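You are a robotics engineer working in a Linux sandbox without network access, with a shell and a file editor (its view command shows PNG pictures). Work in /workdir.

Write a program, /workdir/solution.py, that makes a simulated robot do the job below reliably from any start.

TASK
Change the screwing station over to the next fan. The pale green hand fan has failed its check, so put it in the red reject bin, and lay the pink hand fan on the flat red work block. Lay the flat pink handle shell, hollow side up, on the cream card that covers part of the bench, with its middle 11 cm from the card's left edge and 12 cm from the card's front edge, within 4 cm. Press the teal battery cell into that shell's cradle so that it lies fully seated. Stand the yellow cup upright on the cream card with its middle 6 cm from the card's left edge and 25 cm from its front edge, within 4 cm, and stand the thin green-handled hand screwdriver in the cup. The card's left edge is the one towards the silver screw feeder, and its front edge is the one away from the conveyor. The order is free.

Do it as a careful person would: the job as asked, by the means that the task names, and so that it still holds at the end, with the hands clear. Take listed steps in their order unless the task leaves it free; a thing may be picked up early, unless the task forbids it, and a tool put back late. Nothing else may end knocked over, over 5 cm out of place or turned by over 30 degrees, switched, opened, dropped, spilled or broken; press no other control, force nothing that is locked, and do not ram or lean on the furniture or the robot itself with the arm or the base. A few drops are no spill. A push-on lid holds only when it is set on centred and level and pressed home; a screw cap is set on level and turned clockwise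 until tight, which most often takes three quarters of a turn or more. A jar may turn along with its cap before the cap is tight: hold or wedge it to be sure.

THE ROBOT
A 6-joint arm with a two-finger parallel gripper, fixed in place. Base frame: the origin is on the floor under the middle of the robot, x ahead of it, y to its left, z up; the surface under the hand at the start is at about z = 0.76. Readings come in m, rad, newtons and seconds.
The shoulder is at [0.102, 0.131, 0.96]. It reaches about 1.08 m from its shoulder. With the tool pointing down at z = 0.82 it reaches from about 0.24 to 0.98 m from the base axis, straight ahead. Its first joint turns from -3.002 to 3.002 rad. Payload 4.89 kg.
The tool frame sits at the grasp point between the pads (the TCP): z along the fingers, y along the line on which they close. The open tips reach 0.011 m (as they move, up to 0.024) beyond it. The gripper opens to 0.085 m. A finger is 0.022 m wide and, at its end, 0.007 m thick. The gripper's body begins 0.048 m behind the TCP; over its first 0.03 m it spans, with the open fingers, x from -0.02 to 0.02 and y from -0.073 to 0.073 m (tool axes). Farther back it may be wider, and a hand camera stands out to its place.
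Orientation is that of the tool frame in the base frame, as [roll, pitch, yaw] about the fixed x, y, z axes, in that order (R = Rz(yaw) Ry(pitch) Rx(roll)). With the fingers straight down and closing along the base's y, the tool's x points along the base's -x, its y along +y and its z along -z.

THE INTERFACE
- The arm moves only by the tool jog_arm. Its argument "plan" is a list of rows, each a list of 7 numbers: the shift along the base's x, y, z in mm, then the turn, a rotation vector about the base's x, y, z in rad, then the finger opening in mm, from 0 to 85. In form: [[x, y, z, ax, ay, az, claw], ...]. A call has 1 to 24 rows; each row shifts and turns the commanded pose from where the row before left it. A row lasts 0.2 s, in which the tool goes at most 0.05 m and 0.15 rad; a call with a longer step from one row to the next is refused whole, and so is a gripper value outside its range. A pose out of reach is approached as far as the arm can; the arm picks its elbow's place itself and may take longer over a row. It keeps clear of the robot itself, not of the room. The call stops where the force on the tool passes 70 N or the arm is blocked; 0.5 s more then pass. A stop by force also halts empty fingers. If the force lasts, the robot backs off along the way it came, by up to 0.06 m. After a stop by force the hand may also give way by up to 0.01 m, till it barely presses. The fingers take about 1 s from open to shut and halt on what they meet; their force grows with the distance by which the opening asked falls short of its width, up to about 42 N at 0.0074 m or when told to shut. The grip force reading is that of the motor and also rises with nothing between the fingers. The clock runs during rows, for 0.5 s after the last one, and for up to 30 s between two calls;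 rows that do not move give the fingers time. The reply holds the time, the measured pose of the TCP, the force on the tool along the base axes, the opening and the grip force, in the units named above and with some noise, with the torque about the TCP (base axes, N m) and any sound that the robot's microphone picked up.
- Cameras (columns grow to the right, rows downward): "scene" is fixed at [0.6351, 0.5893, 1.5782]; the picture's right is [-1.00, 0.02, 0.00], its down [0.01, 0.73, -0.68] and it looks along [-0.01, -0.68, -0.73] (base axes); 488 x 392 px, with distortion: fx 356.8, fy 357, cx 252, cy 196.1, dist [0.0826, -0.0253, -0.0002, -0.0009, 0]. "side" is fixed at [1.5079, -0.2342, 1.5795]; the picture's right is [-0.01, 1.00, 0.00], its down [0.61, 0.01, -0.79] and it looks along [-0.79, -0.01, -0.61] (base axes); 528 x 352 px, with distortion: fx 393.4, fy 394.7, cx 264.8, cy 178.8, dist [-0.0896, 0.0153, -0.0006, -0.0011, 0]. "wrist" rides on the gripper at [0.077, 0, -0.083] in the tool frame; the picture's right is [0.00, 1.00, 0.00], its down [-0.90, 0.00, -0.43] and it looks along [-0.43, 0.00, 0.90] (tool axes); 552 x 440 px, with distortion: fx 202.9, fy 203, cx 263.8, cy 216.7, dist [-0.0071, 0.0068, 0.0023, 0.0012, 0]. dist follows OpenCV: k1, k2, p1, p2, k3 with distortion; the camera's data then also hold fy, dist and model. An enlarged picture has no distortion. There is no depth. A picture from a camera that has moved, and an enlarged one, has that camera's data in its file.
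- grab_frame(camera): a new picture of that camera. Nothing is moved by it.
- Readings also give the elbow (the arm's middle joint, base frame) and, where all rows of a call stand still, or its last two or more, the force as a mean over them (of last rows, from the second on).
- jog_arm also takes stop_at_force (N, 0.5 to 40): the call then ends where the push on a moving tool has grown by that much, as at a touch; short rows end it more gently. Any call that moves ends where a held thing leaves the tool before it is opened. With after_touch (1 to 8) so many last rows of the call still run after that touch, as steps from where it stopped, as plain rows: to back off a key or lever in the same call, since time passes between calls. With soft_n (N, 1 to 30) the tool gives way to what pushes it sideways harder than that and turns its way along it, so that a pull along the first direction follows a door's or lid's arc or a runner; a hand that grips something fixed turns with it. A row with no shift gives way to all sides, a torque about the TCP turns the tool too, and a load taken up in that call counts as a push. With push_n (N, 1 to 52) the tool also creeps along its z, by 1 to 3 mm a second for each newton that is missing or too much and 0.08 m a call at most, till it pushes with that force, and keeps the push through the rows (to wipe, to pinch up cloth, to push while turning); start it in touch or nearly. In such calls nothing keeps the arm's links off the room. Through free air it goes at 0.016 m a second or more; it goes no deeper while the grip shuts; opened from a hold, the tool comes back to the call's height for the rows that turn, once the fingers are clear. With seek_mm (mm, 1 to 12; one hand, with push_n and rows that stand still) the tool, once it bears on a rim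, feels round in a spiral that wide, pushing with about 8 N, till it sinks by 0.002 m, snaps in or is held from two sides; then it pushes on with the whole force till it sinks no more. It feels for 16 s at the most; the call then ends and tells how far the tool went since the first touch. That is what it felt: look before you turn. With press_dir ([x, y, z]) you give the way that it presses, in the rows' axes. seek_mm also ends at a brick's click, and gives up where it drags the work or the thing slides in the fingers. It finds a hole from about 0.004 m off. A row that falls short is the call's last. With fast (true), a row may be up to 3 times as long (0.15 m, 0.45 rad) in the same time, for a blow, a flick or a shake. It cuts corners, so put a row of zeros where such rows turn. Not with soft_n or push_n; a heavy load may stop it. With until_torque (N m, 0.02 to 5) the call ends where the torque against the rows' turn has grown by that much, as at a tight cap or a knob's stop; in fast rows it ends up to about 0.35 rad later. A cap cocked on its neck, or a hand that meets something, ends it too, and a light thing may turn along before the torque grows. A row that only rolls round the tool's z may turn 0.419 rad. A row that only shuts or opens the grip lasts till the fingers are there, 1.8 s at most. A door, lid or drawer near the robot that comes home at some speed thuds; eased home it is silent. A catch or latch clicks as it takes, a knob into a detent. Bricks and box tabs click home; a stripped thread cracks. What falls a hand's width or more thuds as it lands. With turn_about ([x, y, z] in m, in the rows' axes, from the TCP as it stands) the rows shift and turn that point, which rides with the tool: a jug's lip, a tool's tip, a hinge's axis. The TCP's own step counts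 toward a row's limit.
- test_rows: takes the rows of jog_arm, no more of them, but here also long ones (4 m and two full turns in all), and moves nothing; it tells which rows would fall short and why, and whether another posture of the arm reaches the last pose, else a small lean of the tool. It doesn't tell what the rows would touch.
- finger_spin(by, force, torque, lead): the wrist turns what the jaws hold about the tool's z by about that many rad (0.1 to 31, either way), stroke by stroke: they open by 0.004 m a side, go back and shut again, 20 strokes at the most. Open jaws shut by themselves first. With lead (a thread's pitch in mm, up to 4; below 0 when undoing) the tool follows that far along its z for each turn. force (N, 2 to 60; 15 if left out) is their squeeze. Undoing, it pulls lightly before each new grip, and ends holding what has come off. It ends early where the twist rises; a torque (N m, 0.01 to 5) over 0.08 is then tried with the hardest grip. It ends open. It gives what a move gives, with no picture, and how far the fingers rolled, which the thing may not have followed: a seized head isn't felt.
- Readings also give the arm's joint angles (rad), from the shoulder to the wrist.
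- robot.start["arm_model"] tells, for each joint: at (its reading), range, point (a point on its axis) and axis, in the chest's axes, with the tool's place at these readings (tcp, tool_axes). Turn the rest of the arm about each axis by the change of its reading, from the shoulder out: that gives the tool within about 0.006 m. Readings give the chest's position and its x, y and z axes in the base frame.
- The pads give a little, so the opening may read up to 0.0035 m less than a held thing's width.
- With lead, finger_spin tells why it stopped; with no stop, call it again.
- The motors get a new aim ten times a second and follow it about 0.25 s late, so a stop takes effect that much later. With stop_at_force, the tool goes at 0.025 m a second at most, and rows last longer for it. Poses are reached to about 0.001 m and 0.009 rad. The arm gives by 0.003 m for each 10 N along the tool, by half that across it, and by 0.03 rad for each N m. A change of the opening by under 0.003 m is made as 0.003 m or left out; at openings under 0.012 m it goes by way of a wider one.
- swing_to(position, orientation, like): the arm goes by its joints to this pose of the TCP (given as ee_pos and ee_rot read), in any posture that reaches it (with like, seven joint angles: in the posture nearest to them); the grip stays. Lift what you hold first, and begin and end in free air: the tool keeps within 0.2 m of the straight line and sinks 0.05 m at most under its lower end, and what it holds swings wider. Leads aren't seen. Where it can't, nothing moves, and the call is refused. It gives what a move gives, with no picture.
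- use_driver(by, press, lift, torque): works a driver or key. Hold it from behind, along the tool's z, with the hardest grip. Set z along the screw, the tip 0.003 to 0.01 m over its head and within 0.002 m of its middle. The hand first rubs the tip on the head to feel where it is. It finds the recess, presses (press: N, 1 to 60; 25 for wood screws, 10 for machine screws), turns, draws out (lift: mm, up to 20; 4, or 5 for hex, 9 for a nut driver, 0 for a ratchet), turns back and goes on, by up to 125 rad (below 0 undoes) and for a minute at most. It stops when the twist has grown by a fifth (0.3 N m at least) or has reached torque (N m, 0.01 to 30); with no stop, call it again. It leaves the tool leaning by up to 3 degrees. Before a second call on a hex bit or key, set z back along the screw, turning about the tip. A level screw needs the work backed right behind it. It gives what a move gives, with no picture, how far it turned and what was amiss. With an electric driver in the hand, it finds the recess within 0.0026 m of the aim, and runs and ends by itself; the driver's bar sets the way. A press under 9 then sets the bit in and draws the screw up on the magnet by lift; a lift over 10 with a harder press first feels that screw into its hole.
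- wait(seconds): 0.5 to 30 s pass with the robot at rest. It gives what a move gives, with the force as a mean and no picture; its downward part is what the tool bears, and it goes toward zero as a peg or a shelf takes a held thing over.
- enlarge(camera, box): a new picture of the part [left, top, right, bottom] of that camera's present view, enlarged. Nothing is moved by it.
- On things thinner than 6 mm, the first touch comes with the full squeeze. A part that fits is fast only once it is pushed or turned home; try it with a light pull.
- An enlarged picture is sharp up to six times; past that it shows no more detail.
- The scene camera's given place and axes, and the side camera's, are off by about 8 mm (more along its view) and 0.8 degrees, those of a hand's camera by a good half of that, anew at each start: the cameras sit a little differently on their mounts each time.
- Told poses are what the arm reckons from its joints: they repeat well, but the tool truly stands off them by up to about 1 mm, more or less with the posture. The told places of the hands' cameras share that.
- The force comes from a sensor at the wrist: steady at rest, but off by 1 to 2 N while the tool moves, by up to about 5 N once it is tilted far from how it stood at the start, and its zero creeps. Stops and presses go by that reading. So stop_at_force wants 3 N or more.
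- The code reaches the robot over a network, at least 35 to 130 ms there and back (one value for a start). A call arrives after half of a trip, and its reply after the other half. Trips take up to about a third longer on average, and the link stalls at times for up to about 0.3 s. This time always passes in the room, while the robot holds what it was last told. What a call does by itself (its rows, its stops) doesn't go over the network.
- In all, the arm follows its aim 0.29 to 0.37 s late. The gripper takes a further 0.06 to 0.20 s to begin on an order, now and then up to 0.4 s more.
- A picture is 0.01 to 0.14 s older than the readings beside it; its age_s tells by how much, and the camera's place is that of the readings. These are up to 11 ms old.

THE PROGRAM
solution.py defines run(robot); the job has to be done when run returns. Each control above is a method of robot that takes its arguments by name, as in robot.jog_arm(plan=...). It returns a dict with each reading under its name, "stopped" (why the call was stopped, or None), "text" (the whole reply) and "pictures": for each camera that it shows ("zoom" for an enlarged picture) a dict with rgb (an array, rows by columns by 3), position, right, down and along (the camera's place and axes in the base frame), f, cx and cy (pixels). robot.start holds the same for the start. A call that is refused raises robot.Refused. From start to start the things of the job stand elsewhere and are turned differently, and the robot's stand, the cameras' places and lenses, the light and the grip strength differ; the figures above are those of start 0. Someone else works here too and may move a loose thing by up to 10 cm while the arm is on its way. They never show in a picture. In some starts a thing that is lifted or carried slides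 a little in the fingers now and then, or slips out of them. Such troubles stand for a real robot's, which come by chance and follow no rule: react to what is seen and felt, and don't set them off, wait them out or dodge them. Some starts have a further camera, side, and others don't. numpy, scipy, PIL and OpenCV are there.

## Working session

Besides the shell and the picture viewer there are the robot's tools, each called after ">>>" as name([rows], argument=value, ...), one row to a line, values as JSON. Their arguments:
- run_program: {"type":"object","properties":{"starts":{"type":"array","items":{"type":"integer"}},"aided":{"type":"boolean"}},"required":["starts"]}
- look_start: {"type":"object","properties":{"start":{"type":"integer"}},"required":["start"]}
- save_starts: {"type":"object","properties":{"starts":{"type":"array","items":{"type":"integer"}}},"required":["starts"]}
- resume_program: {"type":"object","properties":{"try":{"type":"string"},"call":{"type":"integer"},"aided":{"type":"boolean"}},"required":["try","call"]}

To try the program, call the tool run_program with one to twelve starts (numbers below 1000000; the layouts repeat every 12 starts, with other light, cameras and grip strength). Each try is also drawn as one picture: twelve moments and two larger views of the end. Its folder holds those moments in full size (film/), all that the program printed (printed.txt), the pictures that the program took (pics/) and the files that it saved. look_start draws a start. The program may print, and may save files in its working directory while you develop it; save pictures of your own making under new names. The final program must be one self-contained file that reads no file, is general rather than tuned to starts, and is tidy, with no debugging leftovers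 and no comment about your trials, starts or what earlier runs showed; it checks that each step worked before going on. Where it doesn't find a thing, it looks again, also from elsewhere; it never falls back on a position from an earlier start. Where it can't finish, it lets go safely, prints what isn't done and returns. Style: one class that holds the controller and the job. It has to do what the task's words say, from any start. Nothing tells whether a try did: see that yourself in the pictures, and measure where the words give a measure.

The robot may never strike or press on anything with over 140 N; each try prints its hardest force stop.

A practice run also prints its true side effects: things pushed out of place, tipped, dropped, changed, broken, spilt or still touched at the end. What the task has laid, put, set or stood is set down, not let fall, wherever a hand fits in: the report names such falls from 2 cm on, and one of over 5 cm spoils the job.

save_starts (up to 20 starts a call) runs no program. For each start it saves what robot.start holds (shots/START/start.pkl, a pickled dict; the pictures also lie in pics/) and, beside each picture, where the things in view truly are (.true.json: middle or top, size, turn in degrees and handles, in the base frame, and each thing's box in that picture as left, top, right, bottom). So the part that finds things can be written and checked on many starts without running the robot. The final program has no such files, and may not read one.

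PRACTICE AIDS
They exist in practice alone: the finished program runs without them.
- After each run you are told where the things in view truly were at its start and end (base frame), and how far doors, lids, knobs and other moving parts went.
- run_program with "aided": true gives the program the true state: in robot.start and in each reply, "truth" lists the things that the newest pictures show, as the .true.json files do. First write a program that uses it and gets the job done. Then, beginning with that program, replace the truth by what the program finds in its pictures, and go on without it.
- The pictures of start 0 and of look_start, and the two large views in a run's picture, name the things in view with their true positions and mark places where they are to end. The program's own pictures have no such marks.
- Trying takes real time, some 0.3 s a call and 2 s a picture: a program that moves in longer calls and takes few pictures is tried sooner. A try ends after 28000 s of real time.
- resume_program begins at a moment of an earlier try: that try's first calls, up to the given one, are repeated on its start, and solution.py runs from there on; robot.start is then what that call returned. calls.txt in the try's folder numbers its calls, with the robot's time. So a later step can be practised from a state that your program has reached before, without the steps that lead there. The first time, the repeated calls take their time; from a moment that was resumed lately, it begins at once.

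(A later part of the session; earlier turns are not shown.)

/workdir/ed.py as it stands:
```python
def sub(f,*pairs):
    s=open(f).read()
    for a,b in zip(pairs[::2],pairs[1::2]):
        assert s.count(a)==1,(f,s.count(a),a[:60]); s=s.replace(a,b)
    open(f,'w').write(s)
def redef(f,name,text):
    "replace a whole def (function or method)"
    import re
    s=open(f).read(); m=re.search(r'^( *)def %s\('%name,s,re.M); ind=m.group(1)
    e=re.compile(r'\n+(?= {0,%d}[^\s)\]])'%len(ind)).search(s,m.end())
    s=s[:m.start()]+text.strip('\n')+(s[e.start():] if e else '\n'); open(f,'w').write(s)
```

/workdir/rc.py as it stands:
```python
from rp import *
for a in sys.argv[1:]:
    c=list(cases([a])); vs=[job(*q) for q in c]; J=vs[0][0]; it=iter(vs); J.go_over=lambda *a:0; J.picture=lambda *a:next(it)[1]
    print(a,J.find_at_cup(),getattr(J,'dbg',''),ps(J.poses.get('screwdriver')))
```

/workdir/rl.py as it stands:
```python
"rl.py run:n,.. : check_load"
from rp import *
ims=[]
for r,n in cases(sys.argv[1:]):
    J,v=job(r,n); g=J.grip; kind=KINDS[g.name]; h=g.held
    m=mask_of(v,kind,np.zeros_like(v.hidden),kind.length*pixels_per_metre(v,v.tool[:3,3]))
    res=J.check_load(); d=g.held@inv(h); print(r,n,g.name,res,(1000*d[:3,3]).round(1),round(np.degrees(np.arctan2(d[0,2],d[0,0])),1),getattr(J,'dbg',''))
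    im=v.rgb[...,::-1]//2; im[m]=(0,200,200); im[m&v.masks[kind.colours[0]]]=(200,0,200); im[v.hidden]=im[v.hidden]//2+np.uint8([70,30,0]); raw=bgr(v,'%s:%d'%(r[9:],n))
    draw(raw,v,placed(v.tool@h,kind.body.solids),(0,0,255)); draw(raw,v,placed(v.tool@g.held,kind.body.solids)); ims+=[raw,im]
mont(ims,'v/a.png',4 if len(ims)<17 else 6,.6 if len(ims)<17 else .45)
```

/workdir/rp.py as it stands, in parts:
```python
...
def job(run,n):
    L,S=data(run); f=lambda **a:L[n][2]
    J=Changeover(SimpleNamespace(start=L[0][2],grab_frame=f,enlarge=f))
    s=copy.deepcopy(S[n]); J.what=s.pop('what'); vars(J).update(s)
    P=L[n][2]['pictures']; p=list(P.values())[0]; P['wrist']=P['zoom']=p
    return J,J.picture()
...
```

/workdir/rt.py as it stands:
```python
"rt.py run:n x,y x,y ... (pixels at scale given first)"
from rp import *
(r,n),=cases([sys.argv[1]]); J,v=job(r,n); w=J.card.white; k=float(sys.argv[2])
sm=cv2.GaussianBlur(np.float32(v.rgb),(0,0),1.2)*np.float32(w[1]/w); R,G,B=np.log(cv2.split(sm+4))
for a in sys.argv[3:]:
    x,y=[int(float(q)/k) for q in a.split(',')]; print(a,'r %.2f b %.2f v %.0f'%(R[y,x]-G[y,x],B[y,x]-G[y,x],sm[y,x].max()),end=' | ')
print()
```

>>> run_program(starts=[36,37,38,39,40,41,42,43,44,45,46,47], aided=true)

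```text
start 36: the program ran to its end; ended at 338 s after 170 calls; force stops 0; side effects: none; picture: runs/008_start36/film.png
truly, at the start (base frame, m): finished hand fan middle [0.847, -0.214, 0.81], turned -135.0 degrees; reject bin top [0.786, 0.142, 0.764], turned 58.0 degrees; screwless hand fan middle [0.685, -0.485, 0.784], turned -57.0 degrees; red work block top [0.848, -0.212, 0.79], turned -135.0 degrees; handle shell middle [0.528, -0.206, 0.766], turned -42.0 degrees; cream card cover top [0.615, -0.587, 0.76], turned -135.0 degrees; battery cell middle [0.601, -0.194, 0.769], turned 43.0 degrees; handle shell top [0.517, -0.196, 0.762], turned -42.0 degrees; screw cup middle [0.678, -0.032, 0.81], turned 28.0 degrees; small screwdriver middle [0.68, -0.242, 0.764], turned -136.0 degrees; screw cup top [0.678, -0.032, 0.764], turned 28.0 degrees
truly, at the end (base frame, m): finished hand fan middle [0.816, 0.123, 0.787], turned 148.0 degrees; screwless hand fan middle [0.841, -0.194, 0.813], turned -42.0 degrees; red work block top [0.849, -0.212, 0.79], turned -135.0 degrees; handle shell middle [0.635, -0.461, 0.766], turned -45.0 degrees; cream card cover top [0.615, -0.587, 0.76], turned -135.0 degrees; battery cell middle [0.626, -0.452, 0.771], turned 45.0 degrees; handle shell top [0.624, -0.451, 0.762], turned -45.0 degrees; screw cup middle [0.764, -0.516, 0.81], turned -13.0 degrees; small screwdriver middle [0.783, -0.518, 0.834], turned 88.0 degrees; screw cup top [0.764, -0.516, 0.764], turned -13.0 degrees; feeder switch middle [0.987, -0.467, 0.915], turned to 12.0 degrees (shut -12.0, open 12.0); start lever middle [0.563, -0.417, 0.779], turned to -0.0 degrees (shut 0.0, open 6.0); electric screwdriver middle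 [0.542, -0.397, 0.779], turned -130.0 degrees; rail brush middle [0.98, -0.4, 0.884], turned to -0.0 degrees (shut -30.0, open 30.0); screw feeder middle [0.965, -0.385, 0.836], turned -135.0 degrees; feeder drum middle [1.015, -0.436, 0.846], turned to -0.0 degrees (shut 0.0, open 360.0)
truly, parts that move: fan head turns from 0 (shut) to 80 (open) degrees: 40 at the start, 0 to 40.3 on the way, 40.3 at the end; start lever turns from 0 (shut) to 6 (open) degrees: -0 at the start, -0 to -0 on the way, -0 at the end; direction switch slides from 0 (shut) to 8 (open) mm: -0 at the start, -0 to -0 on the way, -0 at the end; power switch turns from -28 (shut) to 28 (open) degrees: 28 at the start, 28 to 28 on the way, 28 at the end; driver bit turns from 0 (shut) to 360 (open) degrees: -0 at the start, -0 to -0 on the way, -0 at the end; fan impeller turns from 0 (shut) to 360 (open) degrees: -0 at the start, -1.2 to -0 on the way, -1.2 at the end; feeder switch turns from -12 (shut) to 12 (open) degrees: 12 at the start, 12 to 12 on the way, 12 at the end; rail brush turns from -30 (shut) to 30 (open) degrees: -0 at the start, -0 to -0 on the way, -0 at the end
 96  186.5 TROUBLE there is no clear way to bring it there
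 99  190.2 TROUBLE there is no clear way to bring it there
102  194.0 TROUBLE there is no clear way to bring it there

start 37: the program ran to its end; ended at 451 s after 223 calls; force stops 0; side effects: none; picture: runs/008_start37/film.png
truly, at the start (base frame, m): finished hand fan middle [0.847, -0.214, 0.81], turned -135.0 degrees; reject bin top [0.947, 0.106, 0.764], turned -26.0 degrees; screwless hand fan middle [0.685, -0.485, 0.784], turned -57.0 degrees; red work block top [0.848, -0.212, 0.79], turned -135.0 degrees; handle shell middle [0.451, -0.104, 0.766], turned 44.0 degrees; cream card cover top [0.615, -0.587, 0.76], turned -135.0 degrees; battery cell middle [0.601, -0.194, 0.769], turned 43.0 degrees; handle shell top [0.44, -0.114, 0.762], turned 44.0 degrees; screw cup middle [0.699, -0.043, 0.81], turned -68.0 degrees; small screwdriver middle [0.68, -0.242, 0.764], turned -136.0 degrees; screw cup top [0.699, -0.043, 0.764], turned -68.0 degrees; electric screwdriver middle [0.542, -0.397, 0.779], turned -130.0 degrees; start lever middle [0.563, -0.417, 0.779], turned to -0.0 degrees (shut 0.0, open 6.0)
truly, at the end (base frame, m): finished hand fan middle [0.956, 0.122, 0.787], turned -115.0 degrees; reject bin top [0.947, 0.106, 0.764], turned -26.0 degrees; screwless hand fan middle [0.839, -0.189, 0.813], turned -42.0 degrees; red work block top [0.849, -0.212, 0.79], turned -135.0 degrees; handle shell middle [0.637, -0.459, 0.766], turned 15.0 degrees; cream card cover top [0.615, -0.587, 0.76], turned -135.0 degrees; battery cell middle [0.625, -0.462, 0.771], turned 105.0 degrees; handle shell top [0.623, -0.463, 0.762], turned 15.0 degrees; screw cup middle [0.766, -0.513, 0.81], turned -84.0 degrees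; small screwdriver middle [0.785, -0.513, 0.834], turned 96.0 degrees; screw cup top [0.766, -0.513, 0.764], turned -84.0 degrees; feeder switch middle [0.987, -0.467, 0.915], turned to 12.0 degrees (shut -12.0, open 12.0); start lever middle [0.563, -0.417, 0.779], turned to -0.0 degrees (shut 0.0, open 6.0); rail brush middle [0.98, -0.4, 0.884], turned to -0.0 degrees (shut -30.0, open 30.0); electric screwdriver middle [0.542, -0.397, 0.779], turned -130.0 degrees; screw feeder middle [0.965, -0.385, 0.836], turned -135.0 degrees
truly, parts that move: start lever turns from 0 (shut) to 6 (open) degrees: -0 at the start, -0 to -0 on the way, -0 at the end; fan impeller turns from 0 (shut) to 360 (open) degrees: -0 at the start, -0.8 to -0 on the way, -0.8 at the end; fan head turns from 0 (shut) to 80 (open) degrees: 40 at the start, 0 to 40.2 on the way, 40.2 at the end; power switch turns from -28 (shut) to 28 (open) degrees: 28 at the start, 28 to 28 on the way, 28 at the end; driver bit turns from 0 (shut) to 360 (open) degrees: -0 at the start, -0 to -0 on the way, -0 at the end; rail brush turns from -30 (shut) to 30 (open) degrees: -0 at the start, -0 to -0 on the way, -0 at the end; feeder drum turns from 0 (shut) to 360 (open) degrees: -0 at the start, -0 to -0 on the way, -0 at the end; feeder switch turns from -12 (shut) to 12 (open) degrees: 12 at the start, 12 to 12 on the way, 12 at the end
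 88  177.6 TROUBLE it did not come to rest where it should
159  312.1 TROUBLE there is no clear way to bring it there

start 38: the program ran to its end; ended at 346 s after 161 calls; force stops 0; side effects: none; picture: runs/008_start38/film.png
truly, at the start (base frame, m): finished hand fan middle [0.882, -0.249, 0.81], turned -135.0 degrees; reject bin top [1.008, 0.243, 0.764], turned -127.0 degrees; screwless hand fan middle [0.721, -0.52, 0.784], turned -57.0 degrees; red work block top [0.884, -0.247, 0.79], turned -135.0 degrees; handle shell middle [0.452, -0.406, 0.766], turned 172.0 degrees; cream card cover top [0.651, -0.622, 0.76], turned -135.0 degrees; battery cell middle [0.636, -0.23, 0.769], turned 43.0 degrees; handle shell top [0.467, -0.409, 0.762], turned 172.0 degrees; screw cup middle [0.733, -0.12, 0.81], turned 70.0 degrees; small screwdriver middle [0.716, -0.278, 0.764], turned -136.0 degrees; screw cup top [0.733, -0.12, 0.764], turned 70.0 degrees; electric screwdriver middle [0.577, -0.433, 0.779], turned -130.0 degrees; start lever middle [0.599, -0.452, 0.779], turned to -0.0 degrees (shut 0.0, open 6.0); driver bit middle [0.666, -0.328, 0.777], turned to -0.0 degrees (shut 0.0, open 360.0)
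truly, at the end (base frame, m): finished hand fan middle [0.98, 0.288, 0.787], turned -33.0 degrees; reject bin top [1.008, 0.243, 0.764], turned -127.0 degrees; screwless hand fan middle [0.874, -0.223, 0.813], turned -42.0 degrees; red work block top [0.884, -0.247, 0.79], turned -135.0 degrees; handle shell middle [0.673, -0.484, 0.766], turned -165.0 degrees; cream card cover top [0.651, -0.622, 0.76], turned -135.0 degrees; battery cell middle [0.689, -0.48, 0.771], turned 105.0 degrees; handle shell top [0.687, -0.48, 0.762], turned -165.0 degrees; screw cup middle [0.801, -0.548, 0.81], turned 35.0 degrees; small screwdriver middle [0.82, -0.547, 0.834], turned 86.0 degrees; screw cup top [0.801, -0.548, 0.764], turned 35.0 degrees; feeder switch middle [1.023, -0.502, 0.915], turned to 12.0 degrees (shut -12.0, open 12.0); electric screwdriver middle [0.577, -0.433, 0.779], turned -130.0 degrees; rail brush middle [1.015, -0.436, 0.884], turned to -0.0 degrees (shut -30.0, open 30.0); screw feeder middle [1.0, -0.421, 0.836], turned -135.0 degrees; feeder drum middle [1.051, -0.471, 0.846], turned to -0.0 degrees (shut 0.0, open 360.0)
truly, parts that move: start lever turns from 0 (shut) to 6 (open) degrees: -0 at the start, -0 to -0 on the way, -0 at the end; driver bit turns from 0 (shut) to 360 (open) degrees: -0 at the start, -0 to -0 on the way, -0 at the end; fan head turns from 0 (shut) to 80 (open) degrees: 40 at the start, 0 to 40.3 on the way, 40.3 at the end; direction switch slides from 0 (shut) to 8 (open) mm: -0 at the start, -0 to -0 on the way, -0 at the end; fan impeller turns from 0 (shut) to 360 (open) degrees: -0 at the start, -1.3 to -0 on the way, -1.3 at the end; rail brush turns from -30 (shut) to 30 (open) degrees: -0 at the start,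 -0 to -0 on the way, -0 at the end; feeder switch turns from -12 (shut) to 12 (open) degrees: 12 at the start, 12 to 12 on the way, 12 at the end; feeder drum turns from 0 (shut) to 360 (open) degrees: -0 at the start, -0 to -0 on the way, -0 at the end

start 39: the program ran to its end; ended at 547 s after 251 calls; force stops 0; side effects: none; picture: runs/008_start39/film.png
truly, at the start (base frame, m): finished hand fan middle [0.812, -0.178, 0.81], turned -135.0 degrees; screwless hand fan middle [0.65, -0.449, 0.784], turned -57.0 degrees; red work block top [0.813, -0.177, 0.79], turned -135.0 degrees; handle shell middle [0.473, -0.234, 0.766], turned -87.0 degrees; cream card cover top [0.58, -0.551, 0.76], turned -135.0 degrees; battery cell middle [0.565, -0.159, 0.769], turned 43.0 degrees; handle shell top [0.472, -0.219, 0.762], turned -87.0 degrees; screw cup middle [0.678, -0.06, 0.81], turned 114.0 degrees; small screwdriver middle [0.645, -0.207, 0.764], turned -136.0 degrees; screw cup top [0.678, -0.06, 0.764], turned 114.0 degrees
truly, at the end (base frame, m): finished hand fan middle [0.869, 0.256, 0.787], turned -74.0 degrees; reject bin top [0.877, 0.218, 0.764], turned -164.0 degrees; screwless hand fan middle [0.808, -0.159, 0.813], turned -42.0 degrees; red work block top [0.813, -0.177, 0.79], turned -135.0 degrees; handle shell middle [0.604, -0.425, 0.766], turned -76.0 degrees; cream card cover top [0.58, -0.551, 0.76], turned -135.0 degrees; battery cell middle [0.601, -0.411, 0.771], turned 14.0 degrees; handle shell top [0.6, -0.41, 0.762], turned -76.0 degrees; screw cup middle [0.733, -0.48, 0.81], turned 74.0 degrees; small screwdriver middle [0.738, -0.651, 0.765], turned -59.0 degrees; screw cup top [0.733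, -0.48, 0.764], turned 74.0 degrees; trim strip middle [0.866, 0.267, 0.805], turned -74.0 degrees; reject bin middle [0.877, 0.218, 0.822], turned -164.0 degrees; fan head middle [0.893, 0.172, 0.793], turned to 0.0 degrees (shut 0.0, open 80.0); broken strip middle [0.864, 0.226, 0.765], turned -34.0 degrees; broken strip middle [0.891, 0.196, 0.765], turned -139.0 degrees
truly, parts that move: fan head turns from 0 (shut) to 80 (open) degrees: 40 at the start, 0 to 40.1 on the way, 0 at the end; start lever turns from 0 (shut) to 6 (open) degrees: -0 at the start, -0 to -0 on the way, -0 at the end; power switch turns from -28 (shut) to 28 (open) degrees: 28 at the start, 28 to 28 on the way, 28 at the end; fan head turns from 0 (shut) to 80 (open) degrees: 40 at the start, 40 to 40 on the way, 40 at the end; fan head turns from 0 (shut) to 80 (open) degrees: 0 at the start, 0 to 0 on the way, 0 at the end; fan impeller turns from 0 (shut) to 360 (open) degrees: -0 at the start, -1.5 to -0 on the way, 0 at the end; feeder switch turns from -12 (shut) to 12 (open) degrees: 12 at the start, 12 to 12 on the way, 12 at the end; rail brush turns from -30 (shut) to 30 (open) degrees: -0 at the start, -0 to -0 on the way, -0 at the end
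136  286.6 TROUBLE the screwdriver slipped out of the fingers
188  408.6 TROUBLE the screwdriver is nowhere to be seen
250  544.7 TROUBLE the screwdriver is nowhere to be seen
Not done: the screwdriver is not in its place (cup): the screwdriver is nowhere to be seen.

start 40: the program ran to its end; ended at 343 s after 159 calls; force stops 0; side effects: none; picture: runs/008_start40/film.png
truly, at the start (base frame, m): finished hand fan middle [0.847, -0.214, 0.81], turned -135.0 degrees; screwless hand fan middle [0.685, -0.485, 0.784], turned -57.0 degrees; red work block top [0.848, -0.212, 0.79], turned -135.0 degrees; handle shell middle [0.423, -0.219, 0.766], turned -107.0 degrees; cream card cover top [0.615, -0.587, 0.76], turned -135.0 degrees; battery cell middle [0.601, -0.194, 0.769], turned 43.0 degrees; handle shell top [0.428, -0.205, 0.762], turned -107.0 degrees; screw cup middle [0.722, -0.1, 0.81], turned 40.0 degrees; small screwdriver middle [0.68, -0.242, 0.764], turned -136.0 degrees; screw cup top [0.722, -0.1, 0.764], turned 40.0 degrees; driver bit middle [0.631, -0.292, 0.777], turned to -0.0 degrees (shut 0.0, open 360.0); trim strip middle [0.854, -0.206, 0.829], turned -135.0 degrees
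truly, at the end (base frame, m): finished hand fan middle [0.918, 0.139, 0.787], turned 165.0 degrees; screwless hand fan middle [0.841, -0.194, 0.813], turned -42.0 degrees; red work block top [0.849, -0.212, 0.79], turned -135.0 degrees; handle shell middle [0.635, -0.46, 0.766], turned -104.0 degrees; cream card cover top [0.615, -0.587, 0.76], turned -135.0 degrees; battery cell middle [0.639, -0.447, 0.771], turned -14.0 degrees; handle shell top [0.639, -0.445, 0.762], turned -104.0 degrees; screw cup middle [0.767, -0.516, 0.81], turned 22.0 degrees; small screwdriver middle [0.785, -0.523, 0.835], turned 74.0 degrees; screw cup top [0.767, -0.516, 0.764], turned 22.0 degrees; feeder switch middle [0.987, -0.467, 0.915], turned to 12.0 degrees (shut -12.0, open 12.0); start lever middle [0.563, -0.417, 0.779], turned to -0.0 degrees (shut 0.0, open 6.0); rail brush middle [0.98, -0.4, 0.884], turned to -0.0 degrees (shut -30.0, open 30.0); electric screwdriver middle [0.542, -0.397, 0.779], turned -130.0 degrees; screw feeder middle [0.965, -0.385, 0.836], turned -135.0 degrees; feeder drum middle [1.015, -0.436, 0.846], turned to -0.0 degrees (shut 0.0, open 360.0)
truly, parts that move: driver bit turns from 0 (shut) to 360 (open) degrees: -0 at the start, -0 to -0 on the way, -0 at the end; fan impeller turns from 0 (shut) to 360 (open) degrees: -0 at the start, -1.3 to -0 on the way, -0 at the end; fan head turns from 0 (shut) to 80 (open) degrees: 40 at the start, 0 to 40.2 on the way, 40.2 at the end; start lever turns from 0 (shut) to 6 (open) degrees: -0 at the start, -0 to -0 on the way, -0 at the end; direction switch slides from 0 (shut) to 8 (open) mm: -0 at the start, -0 to -0 on the way, -0 at the end; power switch turns from -28 (shut) to 28 (open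) degrees: 28 at the start, 28 to 28 on the way, 28 at the end; rail brush turns from -30 (shut) to 30 (open) degrees: -0 at the start, -0 to -0 on the way, -0 at the end; feeder switch turns from -12 (shut) to 12 (open) degrees: 12 at the start, 12 to 12 on the way, 12 at the end

start 41: the program ran to its end; ended at 380 s after 176 calls; force stops 0; side effects: none; picture: runs/008_start41/film.png
truly, at the start (base frame, m): finished hand fan middle [0.847, -0.214, 0.81], turned -135.0 degrees; screwless hand fan middle [0.685, -0.485, 0.784], turned -57.0 degrees; red work block top [0.848, -0.212, 0.79], turned -135.0 degrees; handle shell middle [0.357, -0.242, 0.766], turned 180.0 degrees; cream card cover top [0.615, -0.587, 0.76], turned -135.0 degrees; battery cell middle [0.601, -0.194, 0.769], turned 43.0 degrees; handle shell top [0.372, -0.242, 0.762], turned 180.0 degrees; screw cup middle [0.729, -0.088, 0.81], turned 82.0 degrees; small screwdriver middle [0.68, -0.242, 0.764], turned -136.0 degrees; screw cup top [0.729, -0.088, 0.764], turned 82.0 degrees; driver bit middle [0.631, -0.292, 0.777], turned to -0.0 degrees (shut 0.0, open 360.0); fan impeller middle [0.779, -0.272, 0.81], turned to 0.0 degrees (shut 0.0, open 360.0); fan head middle [0.784, -0.276, 0.81], turned to 0.0 degrees (shut 0.0, open 80.0); trim strip middle [0.854, -0.206, 0.829], turned -135.0 degrees
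truly, at the end (base frame, m): finished hand fan middle [0.945, 0.264, 0.787], turned -32.0 degrees; screwless hand fan middle [0.841, -0.195, 0.813], turned -42.0 degrees; red work block top [0.848, -0.212, 0.79], turned -135.0 degrees; handle shell middle [0.632, -0.451, 0.766], turned -165.0 degrees; cream card cover top [0.615, -0.587, 0.76], turned -135.0 degrees; battery cell middle [0.647, -0.447, 0.771], turned 105.0 degrees; handle shell top [0.646, -0.447, 0.762], turned -165.0 degrees; screw cup middle [0.762, -0.515, 0.81], turned 65.0 degrees; small screwdriver middle [0.781, -0.519, 0.834], turned 75.0 degrees; screw cup top [0.762, -0.515, 0.764], turned 65.0 degrees; feeder switch middle [0.987, -0.467, 0.915], turned to 12.0 degrees (shut -12.0, open 12.0); start lever middle [0.563, -0.417, 0.779], turned to -0.0 degrees (shut 0.0, open 6.0); electric screwdriver middle [0.542, -0.397, 0.779], turned -130.0 degrees; rail brush middle [0.98, -0.4, 0.884], turned to -0.0 degrees (shut -30.0, open 30.0); screw feeder middle [0.965, -0.385, 0.836], turned -135.0 degrees; feeder drum middle [1.015, -0.436, 0.846], turned to -0.0 degrees (shut 0.0, open 360.0)
truly, parts that move: driver bit turns from 0 (shut) to 360 (open) degrees: -0 at the start, -0 to -0 on the way, -0 at the end; fan impeller turns from 0 (shut) to 360 (open) degrees: 0 at the start, -1.5 to 0 on the way, -1.5 at the end; fan head turns from 0 (shut) to 80 (open) degrees: 0 at the start, 0 to 40 on the way, 40 at the end; start lever turns from 0 (shut) to 6 (open) degrees: -0 at the start, -0 to -0 on the way, -0 at the end; direction switch slides from 0 (shut) to 8 (open) mm: -0 at the start, -0 to -0 on the way, -0 at the end; power switch turns from -28 (shut) to 28 (open) degrees: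 28 at the start, 28 to 28 on the way, 28 at the end; fan head turns from 0 (shut) to 80 (open) degrees: 40 at the start, 40 to 40 on the way, 40 at the end; fan head turns from 0 (shut) to 80 (open) degrees: 0 at the start, 0 to 0 on the way, 0 at the end
 83  181.9 TROUBLE there is no clear way to bring it there
 88  188.7 TROUBLE there is no clear way to bring it there
 93  195.6 TROUBLE there is no clear way to bring it there

start 42: the program ran to its end; ended at 572 s after 276 calls; force stops 0; side effects: none; picture: runs/008_start42/film.png
truly, at the start (base frame, m): finished hand fan middle [0.847, -0.214, 0.81], turned -135.0 degrees; screwless hand fan middle [0.685, -0.485, 0.784], turned -57.0 degrees; red work block top [0.848, -0.212, 0.79], turned -135.0 degrees; handle shell middle [0.319, -0.327, 0.766], turned 82.0 degrees; cream card cover top [0.615, -0.587, 0.76], turned -135.0 degrees; battery cell middle [0.601, -0.194, 0.769], turned 43.0 degrees; handle shell top [0.317, -0.342, 0.762], turned 82.0 degrees; screw cup middle [0.67, -0.057, 0.81], turned -71.0 degrees; small screwdriver middle [0.68, -0.242, 0.764], turned -136.0 degrees; screw cup top [0.67, -0.057, 0.764], turned -71.0 degrees; electric screwdriver middle [0.542, -0.397, 0.779], turned -130.0 degrees; start lever middle [0.563, -0.417, 0.779], turned to -0.0 degrees (shut 0.0, open 6.0)
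truly, at the end (base frame, m): finished hand fan middle [0.996, 0.181, 0.787], turned 39.0 degrees; reject bin top [1.017, 0.202, 0.764], turned 127.0 degrees; screwless hand fan middle [0.839, -0.193, 0.813], turned -42.0 degrees; red work block top [0.849, -0.212, 0.79], turned -135.0 degrees; handle shell middle [0.64, -0.463, 0.766], turned 75.0 degrees; cream card cover top [0.615, -0.587, 0.76], turned -135.0 degrees; battery cell middle [0.636, -0.479, 0.771], turned -14.0 degrees; handle shell top [0.637, -0.478, 0.762], turned 75.0 degrees; screw cup middle [0.765, -0.522, 0.81], turned -82.0 degrees; small screwdriver middle [0.788, -0.524, 0.842], turned 101.0 degrees; screw cup top [0.765, -0.522, 0.764], turned -82.0 degrees; trim strip middle [0.988, 0.174, 0.805], turned 39.0 degrees; reject bin middle [1.017, 0.202, 0.822], turned 127.0 degrees; fan head middle [1.065, 0.237, 0.792], turned to 0.0 degrees (shut 0.0, open 80.0); broken strip middle [1.002, 0.18, 0.765], turned 151.0 degrees; broken strip middle [1.021, 0.216, 0.765], turned -103.0 degrees
truly, parts that move: start lever turns from 0 (shut) to 6 (open) degrees: -0 at the start, -0 to -0 on the way, -0 at the end; fan impeller turns from 0 (shut) to 360 (open) degrees: -0 at the start, -0.1 to -0 on the way, -0.1 at the end; fan head turns from 0 (shut) to 80 (open) degrees: 40 at the start, 0 to 40.3 on the way, 0 at the end; power switch turns from -28 (shut) to 28 (open) degrees: 28 at the start, 28 to 28 on the way, 28 at the end; fan head turns from 0 (shut) to 80 (open) degrees: 40 at the start, 40 to 40 on the way, 40 at the end; fan head turns from 0 (shut) to 80 (open) degrees: 0 at the start, 0 to 0 on the way, 0 at the end; feeder switch turns from -12 (shut) to 12 (open)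 degrees: 12 at the start, 12 to 12 on the way, 12 at the end; rail brush turns from -30 (shut) to 30 (open) degrees: -0 at the start, -0 to -0 on the way, -0 at the end
 84  162.7 TROUBLE the fingers did not close on it as they should
161  318.0 TROUBLE the screwdriver slipped out of the fingers
213  436.4 TROUBLE the screwdriver is nowhere to be seen
275  569.4 TROUBLE the screwdriver is nowhere to be seen
Not done: the screwdriver is not in its place (cup): the screwdriver is nowhere to be seen.

start 43: the program ran to its end; ended at 363 s after 176 calls; force stops 0; side effects: none; picture: runs/008_start43/film.png
truly, at the start (base frame, m): finished hand fan middle [0.812, -0.178, 0.81], turned -135.0 degrees; reject bin top [0.922, 0.176, 0.764], turned 84.0 degrees; screwless hand fan middle [0.65, -0.449, 0.784], turned -57.0 degrees; red work block top [0.813, -0.177, 0.79], turned -135.0 degrees; handle shell middle [0.366, -0.383, 0.766], turned 36.0 degrees; cream card cover top [0.58, -0.551, 0.76], turned -135.0 degrees; battery cell middle [0.565, -0.159, 0.769], turned 43.0 degrees; handle shell top [0.354, -0.392, 0.762], turned 36.0 degrees; screw cup middle [0.636, -0.004, 0.81], turned -89.0 degrees; small screwdriver middle [0.645, -0.207, 0.764], turned -136.0 degrees; screw cup top [0.636, -0.004, 0.764], turned -89.0 degrees
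truly, at the end (base frame, m): finished hand fan middle [0.957, 0.171, 0.787], turned 173.0 degrees; reject bin top [0.922, 0.176, 0.764], turned 84.0 degrees; screwless hand fan middle [0.806, -0.157, 0.813], turned -42.0 degrees; red work block top [0.813, -0.177, 0.79], turned -135.0 degrees; handle shell middle [0.61, -0.424, 0.766], turned 74.0 degrees; cream card cover top [0.58, -0.551, 0.76], turned -135.0 degrees; battery cell middle [0.607, -0.438, 0.771], turned -16.0 degrees; handle shell top [0.606, -0.439, 0.762], turned 74.0 degrees; screw cup middle [0.731, -0.478, 0.81], turned -128.0 degrees; small screwdriver middle [0.751, -0.478, 0.834], turned 79.0 degrees; screw cup top [0.731, -0.478, 0.764], turned -128.0 degrees; feeder switch middle [0.952, -0.432, 0.915], turned to 12.0 degrees (shut -12.0, open 12.0); start lever middle [0.528, -0.382, 0.779], turned to -0.0 degrees (shut 0.0, open 6.0); rail brush middle [0.945, -0.365, 0.884], turned to -0.0 degrees (shut -30.0, open 30.0); electric screwdriver middle [0.506, -0.362, 0.779], turned -130.0 degrees; feeder drum middle [0.98, -0.4, 0.846], turned to -0.0 degrees (shut 0.0, open 360.0)
truly, parts that move: fan head turns from 0 (shut) to 80 (open) degrees: 40 at the start, 0 to 40.2 on the way, 40.2 at the end; start lever turns from 0 (shut) to 6 (open) degrees: -0 at the start, -0 to -0 on the way, -0 at the end; power switch turns from -28 (shut) to 28 (open) degrees: 28 at the start, 28 to 28 on the way, 28 at the end; fan head turns from 0 (shut) to 80 (open) degrees: 40 at the start, 40 to 40 on the way, 40 at the end; fan head turns from 0 (shut) to 80 (open) degrees: 0 at the start, 0 to 0 on the way, 0 at the end; fan impeller turns from 0 (shut) to 360 (open) degrees: -0 at the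 start, -1.3 to -0 on the way, -1.3 at the end; feeder switch turns from -12 (shut) to 12 (open) degrees: 12 at the start, 12 to 12 on the way, 12 at the end; rail brush turns from -30 (shut) to 30 (open) degrees: -0 at the start, -0 to -0 on the way, -0 at the end

start 44: the program ran to its end; ended at 768 s after 330 calls; force stops 0; side effects: none; picture: runs/008_start44/film.png
truly, at the start (base frame, m): finished hand fan middle [0.812, -0.178, 0.81], turned -135.0 degrees; reject bin top [0.892, 0.271, 0.764], turned -11.0 degrees; screwless hand fan middle [0.65, -0.449, 0.784], turned -57.0 degrees; red work block top [0.813, -0.177, 0.79], turned -135.0 degrees; handle shell middle [0.474, -0.176, 0.766], turned 103.0 degrees; cream card cover top [0.58, -0.551, 0.76], turned -135.0 degrees; battery cell middle [0.565, -0.159, 0.769], turned 43.0 degrees; handle shell top [0.477, -0.191, 0.762], turned 103.0 degrees; screw cup middle [0.679, -0.03, 0.81], turned 156.0 degrees; small screwdriver middle [0.645, -0.207, 0.764], turned -136.0 degrees; screw cup top [0.679, -0.03, 0.764], turned 156.0 degrees
truly, at the end (base frame, m): finished hand fan middle [0.815, -0.177, 0.812], turned -147.0 degrees; reject bin top [0.892, 0.271, 0.764], turned -11.0 degrees; screwless hand fan middle [0.65, -0.449, 0.784], turned -57.0 degrees; red work block top [0.813, -0.177, 0.79], turned -135.0 degrees; handle shell middle [0.48, -0.175, 0.766], turned 103.0 degrees; cream card cover top [0.58, -0.551, 0.76], turned -135.0 degrees; battery cell middle [0.485, -0.191, 0.77], turned 13.0 degrees; handle shell top [0.484, -0.19, 0.762], turned 103.0 degrees; screw cup middle [0.733, -0.479, 0.81], turned 112.0 degrees; small screwdriver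 middle [0.754, -0.478, 0.835], turned 82.0 degrees; screw cup top [0.733, -0.479, 0.764], turned 112.0 degrees; fan head middle [0.671, -0.529, 0.789], turned to 40.0 degrees (shut 0.0, open 80.0); start lever middle [0.528, -0.382, 0.779], turned to -0.0 degrees (shut 0.0, open 6.0); electric screwdriver middle [0.506, -0.362, 0.779], turned -130.0 degrees; feeder switch middle [0.952, -0.432, 0.915], turned to 12.0 degrees (shut -12.0, open 12.0); fan head middle [0.741, -0.225, 0.812], turned to 0.0 degrees (shut 0.0, open 80.0)
truly, parts that move: fan head turns from 0 (shut) to 80 (open) degrees: 40 at the start, 0 to 40 on the way, 0 at the end; start lever turns from 0 (shut) to 6 (open) degrees: -0 at the start, -0 to -0 on the way, -0 at the end; power switch turns from -28 (shut) to 28 (open) degrees: 28 at the start, 28 to 28 on the way, 28 at the end; belt switch turns from -28 (shut) to 28 (open) degrees: -28 at the start, -28 to -28 on the way, -28 at the end; fan head turns from 0 (shut) to 80 (open) degrees: 40 at the start, 40 to 40 on the way, 40 at the end; fan head turns from 0 (shut) to 80 (open) degrees: 0 at the start, 0 to 0 on the way, 0 at the end; fan impeller turns from 0 (shut) to 360 (open) degrees: -0 at the start, -0 to 0.3 on the way, -0 at the end; rail brush turns from -30 (shut) to 30 (open) degrees: -0 at the start, -0 to -0 on the way, -0 at the end
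122  279.1 TROUBLE the bin is nowhere to be seen
133  309.0 TROUBLE there is no clear way to bring it there
136  313.6 TROUBLE there is no clear way to bring it there
139  318.4 TROUBLE there is no clear way to bring it there
CAPPED

start 45: the program ran to its end; ended at 394 s after 195 calls; force stops 0; side effects: none; picture: runs/008_start45/film.png
truly, at the start (base frame, m): finished hand fan middle [0.811, -0.178, 0.81], turned -135.0 degrees; reject bin top [0.967, 0.177, 0.764], turned 70.0 degrees; screwless hand fan middle [0.65, -0.449, 0.784], turned -57.0 degrees; red work block top [0.813, -0.177, 0.79], turned -135.0 degrees; handle shell middle [0.442, -0.095, 0.766], turned 140.0 degrees; cream card cover top [0.58, -0.552, 0.76], turned -135.0 degrees; battery cell middle [0.565, -0.159, 0.769], turned 43.0 degrees; handle shell top [0.454, -0.105, 0.762], turned 140.0 degrees; screw cup middle [0.71, -0.048, 0.81], turned -60.0 degrees; small screwdriver middle [0.645, -0.207, 0.764], turned -137.0 degrees; screw cup top [0.71, -0.048, 0.764], turned -60.0 degrees
truly, at the end (base frame, m): finished hand fan middle [0.94, 0.185, 0.787], turned -20.0 degrees; reject bin top [0.967, 0.177, 0.764], turned 70.0 degrees; screwless hand fan middle [0.805, -0.159, 0.813], turned -43.0 degrees; red work block top [0.813, -0.177, 0.79], turned -135.0 degrees; handle shell middle [0.602, -0.423, 0.766], turned 135.0 degrees; cream card cover top [0.58, -0.552, 0.76], turned -135.0 degrees; battery cell middle [0.614, -0.434, 0.771], turned 45.0 degrees; handle shell top [0.613, -0.433, 0.762], turned 135.0 degrees; screw cup middle [0.727, -0.48, 0.81], turned -101.0 degrees; small screwdriver middle [0.746, -0.483, 0.835], turned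 99.0 degrees; screw cup top [0.727, -0.48, 0.764], turned -101.0 degrees; feeder switch middle [0.952, -0.432, 0.915], turned to 12.0 degrees (shut -12.0, open 12.0); start lever middle [0.528, -0.382, 0.779], turned to -0.0 degrees (shut 0.0, open 6.0); rail brush middle [0.944, -0.365, 0.884], turned to -0.0 degrees (shut -30.0, open 30.0); electric screwdriver middle [0.506, -0.362, 0.779], turned -130.0 degrees; feeder drum middle [0.98, -0.401, 0.846], turned to -0.0 degrees (shut 0.0, open 360.0)
truly, parts that move: fan head turns from 0 (shut) to 80 (open) degrees: 40 at the start, 0 to 41 on the way, 41 at the end; start lever turns from 0 (shut) to 6 (open) degrees: -0 at the start, -0 to -0 on the way, -0 at the end; driver bit turns from 0 (shut) to 360 (open) degrees: -0 at the start, -0 to -0 on the way, -0 at the end; fan impeller turns from 0 (shut) to 360 (open) degrees: -0 at the start, -0 to 0.7 on the way, -0 at the end; feeder switch turns from -12 (shut) to 12 (open) degrees: 12 at the start, 12 to 12 on the way, 12 at the end; rail brush turns from -30 (shut) to 30 (open) degrees: -0 at the start, -0 to -0 on the way, -0 at the end; feeder drum turns from 0 (shut) to 360 (open) degrees: -0 at the start, -0 to -0 on the way, -0 at the end; fan button slides from 0 (shut) to 1 (open) mm: -0 at the start, -0 to -0 on the way, -0 at the end
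 67  138.1 TROUBLE the pink fan slipped out of the fingers
122  237.9 TROUBLE there is no clear way to bring it there
125  241.9 TROUBLE there is no clear way to bring it there
128  245.9 TROUBLE there is no clear way to bring it there

start 46: the program ran to its end; ended at 353 s after 168 calls; force stops 0; side effects: none; picture: runs/008_start46/film.png
truly, at the start (base frame, m): finished hand fan middle [0.847, -0.284, 0.81], turned -135.0 degrees; reject bin top [1.015, 0.074, 0.764], turned -78.0 degrees; screwless hand fan middle [0.685, -0.555, 0.784], turned -57.0 degrees; red work block top [0.848, -0.283, 0.79], turned -135.0 degrees; handle shell middle [0.542, -0.318, 0.766], turned 73.0 degrees; cream card cover top [0.615, -0.658, 0.76], turned -135.0 degrees; battery cell middle [0.601, -0.265, 0.769], turned 43.0 degrees; handle shell top [0.538, -0.333, 0.762], turned 73.0 degrees; screw cup middle [0.711, -0.127, 0.81], turned 56.0 degrees; small screwdriver middle [0.68, -0.313, 0.764], turned -137.0 degrees; screw cup top [0.711, -0.127, 0.764], turned 56.0 degrees
truly, at the end (base frame, m): finished hand fan middle [0.991, 0.067, 0.787], turned 12.0 degrees; reject bin top [1.015, 0.074, 0.764], turned -78.0 degrees; screwless hand fan middle [0.841, -0.265, 0.813], turned -42.0 degrees; red work block top [0.848, -0.283, 0.79], turned -135.0 degrees; handle shell middle [0.641, -0.531, 0.766], turned 75.0 degrees; cream card cover top [0.615, -0.658, 0.76], turned -135.0 degrees; battery cell middle [0.637, -0.547, 0.771], turned -16.0 degrees; handle shell top [0.637, -0.546, 0.762], turned 75.0 degrees; screw cup middle [0.762, -0.588, 0.81], turned 42.0 degrees; small screwdriver middle [0.781, -0.595, 0.835],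 turned 91.0 degrees; screw cup top [0.762, -0.588, 0.764], turned 42.0 degrees; start lever middle [0.563, -0.488, 0.779], turned to -0.0 degrees (shut 0.0, open 6.0); feeder switch middle [0.987, -0.538, 0.915], turned to 12.0 degrees (shut -12.0, open 12.0); electric screwdriver middle [0.542, -0.468, 0.779], turned -130.0 degrees; rail brush middle [0.98, -0.471, 0.884], turned to -0.0 degrees (shut -30.0, open 30.0); screw feeder middle [0.965, -0.456, 0.836], turned -135.0 degrees
truly, parts that move: start lever turns from 0 (shut) to 6 (open) degrees: -0 at the start, -0 to -0 on the way, -0 at the end; fan head turns from 0 (shut) to 80 (open) degrees: 40 at the start, 0 to 40.9 on the way, 40.8 at the end; driver bit turns from 0 (shut) to 360 (open) degrees: -0 at the start, -0 to -0 on the way, -0 at the end; fan head turns from 0 (shut) to 80 (open) degrees: 40 at the start, 40 to 40 on the way, 40 at the end; fan head turns from 0 (shut) to 80 (open) degrees: 0 at the start, 0 to 0 on the way, 0 at the end; fan impeller turns from 0 (shut) to 360 (open) degrees: -0 at the start, -1 to -0 on the way, -1 at the end; rail brush turns from -30 (shut) to 30 (open) degrees: -0 at the start, -0 to -0 on the way, -0 at the end; feeder switch turns from -12 (shut) to 12 (open) degrees: 12 at the start, 12 to 12 on the way, 12 at the end

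start 47: the program ran to its end; ended at 379 s after 179 calls; force stops 0; side effects: none; picture: runs/008_start47/film.png
truly, at the start (base frame, m): finished hand fan middle [0.882, -0.178, 0.81], turned -135.0 degrees; reject bin top [1.001, 0.152, 0.764], turned 137.0 degrees; screwless hand fan middle [0.721, -0.449, 0.784], turned -57.0 degrees; red work block top [0.884, -0.177, 0.79], turned -135.0 degrees; handle shell middle [0.551, -0.061, 0.766], turned 94.0 degrees; cream card cover top [0.651, -0.551, 0.76], turned -135.0 degrees; battery cell middle [0.636, -0.159, 0.769], turned 43.0 degrees; handle shell top [0.552, -0.076, 0.762], turned 94.0 degrees; screw cup middle [0.745, -0.035, 0.81], turned -1.0 degrees; small screwdriver middle [0.716, -0.207, 0.764], turned -136.0 degrees; screw cup top [0.745, -0.035, 0.764], turned -1.0 degrees
truly, at the end (base frame, m): finished hand fan middle [0.981, 0.127, 0.787], turned 48.0 degrees; reject bin top [1.001, 0.152, 0.764], turned 137.0 degrees; screwless hand fan middle [0.876, -0.158, 0.813], turned -42.0 degrees; red work block top [0.884, -0.177, 0.79], turned -135.0 degrees; handle shell middle [0.679, -0.424, 0.766], turned 75.0 degrees; cream card cover top [0.651, -0.551, 0.76], turned -135.0 degrees; battery cell middle [0.674, -0.441, 0.771], turned -15.0 degrees; handle shell top [0.675, -0.438, 0.762], turned 75.0 degrees; screw cup middle [0.803, -0.48, 0.81], turned -20.0 degrees; small screwdriver middle [0.82, -0.489, 0.834], turned -64.0 degrees; screw cup top [0.803, -0.48, 0.764], turned -20.0 degrees; feeder switch middle [1.023, -0.432, 0.915], turned to 12.0 degrees (shut -12.0, open 12.0); start lever middle [0.599, -0.382, 0.779], turned to -0.0 degrees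 (shut 0.0, open 6.0); rail brush middle [1.015, -0.365, 0.884], turned to -0.0 degrees (shut -30.0, open 30.0); electric screwdriver middle [0.577, -0.362, 0.779], turned -130.0 degrees; screw feeder middle [1.0, -0.35, 0.836], turned -135.0 degrees
truly, parts that move: fan head turns from 0 (shut) to 80 (open) degrees: 40 at the start, 0 to 40 on the way, 40 at the end; start lever turns from 0 (shut) to 6 (open) degrees: -0 at the start, -0 to -0 on the way, -0 at the end; power switch turns from -28 (shut) to 28 (open) degrees: 28 at the start, 28 to 28 on the way, 28 at the end; fan impeller turns from 0 (shut) to 360 (open) degrees: -0 at the start, -1.4 to 0.3 on the way, -0 at the end; feeder switch turns from -12 (shut) to 12 (open) degrees: 12 at the start, 12 to 12 on the way, 12 at the end; rail brush turns from -30 (shut) to 30 (open) degrees: -0 at the start, -0 to -0 on the way, -0 at the end; feeder drum turns from 0 (shut) to 360 (open) degrees: -0 at the start, -0 to -0 on the way, -0 at the end; fan button slides from 0 (shut) to 1 (open) mm: -0 at the start, -0 to -0 on the way, -0 at the end
139  297.5 TROUBLE the screwdriver slipped out of the fingers
```

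```bash
cd /workdir
for s in 36 37 38 39 40 41 42 43 44 45 46 47; do echo "== $s"; grep -E 'SLID|MOVED|HEARD|load .* True|slipped' runs/008_start$s/notes.txt | cut -c1-140; done; ls runs/008_start36 runs/008_start36/pics | head -20; du -sh runs/008_start36
```

```text
== 36
 41   88.8    truth green fan [0.816, 0.123, 0.787] 148.0 3 MOVED 10
 88  175.9    held battery [0.692, -0.511, 0.838] 45.0 90 [-1.3  0.1 21.9] SLID [0.  0.2 2.4]
== 37
 55  111.9    truth green fan [0.956, 0.122, 0.787] -115.0 3 MOVED 12
== 38
 40   85.5    truth green fan [0.98, 0.288, 0.787] -33.0 4 MOVED 17
== 39
 41   90.0    truth green fan [0.869, 0.256, 0.787] -74.0 4 MOVED 11
136  286.6 HEARD thud, thud, thud
136  286.6    held screwdriver [0.737, -0.648, 0.767] -42.0 91 [-125.6 -109.9  263.1] SLID [ -69.1 -109.8  240.9]
136  286.6 TROUBLE the screwdriver slipped out of the fingers
== 40
 39   87.0    truth green fan [0.918, 0.139, 0.787] 165.0 3 MOVED 11
== 41
 40   91.4    truth green fan [0.945, 0.264, 0.787] -32.0 3 MOVED 11
== 42
 53  104.5    truth green fan [0.996, 0.181, 0.787] 39.0 3 MOVED 12
 80  157.0    truth shell [0.386, -0.329, 0.766] 79.0 0 MOVED 67
 81  157.9    truth shell [0.409, -0.329, 0.766] 76.0 0 MOVED 23
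161  318.0 HEARD thud
161  318.0    held screwdriver [0.781, -0.541, 0.843] 97.0 156 [-17.2 -11.9 188.4] SLID [ 38.  -11.7 166.4]
161  318.0 TROUBLE the screwdriver slipped out of the fingers
162  319.7    truth screwdriver [0.788, -0.524, 0.842] 100.0 154 MOVED 18
== 43
 53  106.6    truth green fan [0.957, 0.171, 0.787] 173.0 3 MOVED 11
== 44
126  291.5   load green fan True [ 4.6 -0.   4. ] -8.2 0.79 0.96
227  523.9    held screwdriver [0.676, -0.414, 1.012] 99.0 50 [-56.1   0.1  23.7] SLID [0.4 0.2 2. ]
261  610.6    held green fan [0.897, 0.279, 0.927] -102.0 10 [14.6 -0.3 20.4] SLID [ 0.4 -0.5  2.2]
287  667.9    held green fan [0.469, -0.396, 1.015] 122.0 19 [13.6 -0.6 25.8] SLID [-1.3 -0.8  3.4]
305  714.6    held green fan [0.052, -0.543, 1.013] 75.0 25 [13.3  0.3 27.4] SLID [-0.5  0.8  2. ]
312  731.7   load green fan True [13.2  0.   3.8] -28.8 0.50 0.93
== 45
 45   90.4    held green fan [0.915, 0.196, 0.922] -20.0 9 [14.4 -0.2 24.1] SLID [-0.9 -0.6  3.1]
 48   92.8   load green fan True [5.6 0.  3.6] -12.5 0.77 0.97
 67  138.1    held pink fan [0.684, -0.421, 0.784] -55.0 4 [-15.8 -48.5 135.3] SLID [ -2.4 -48.4 116.3]
 67  138.1 TROUBLE the pink fan slipped out of the fingers
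== 46
 47   97.7    truth green fan [0.991, 0.067, 0.787] 12.0 3 MOVED 9
 79  164.0    held shell [0.635, -0.531, 0.791] 74.0 1 [-0.1 -0.1 24.1] SLID [-0.3 -0.2  4.3]
146  311.5    held screwdriver [0.782, -0.595, 0.836] 92.0 23 [-56.3  -0.5  23. ] SLID [-0.5  0.2  2.2]
== 47
 43   92.5    held green fan [0.93, 0.02, 0.958] 108.0 14 [15.9  0.5 24.9] SLID [ 2.5 -0.5  1.1]
 49  106.8    truth green fan [0.981, 0.127, 0.787] 48.0 3 MOVED 17
 98  211.8    held battery [0.653, -0.496, 0.84] -15.0 90 [ 0.1  0.5 22.7] SLID [ 1.2 -0.5  3.3]
139  297.5 HEARD thud, thud
139  297.5    held screwdriver [0.733, -0.311, 0.764] 5.0 90 [-45.4 -17.6 151.5] SLID [ 10.5 -18.5 128.3]
139  297.5 TROUBLE the screwdriver slipped out of the fingers
runs/008_start36:
calls.txt
film
film.png
log.pkl
notes.txt
pics
printed.txt
snap.pkl
solution.py

runs/008_start36/pics:
000_scene.json
000_scene.png
000_side.json
000_side.png
000_wrist.json
000_wrist.png
003_wrist.json
003_wrist.png
33M	runs/008_start36
```

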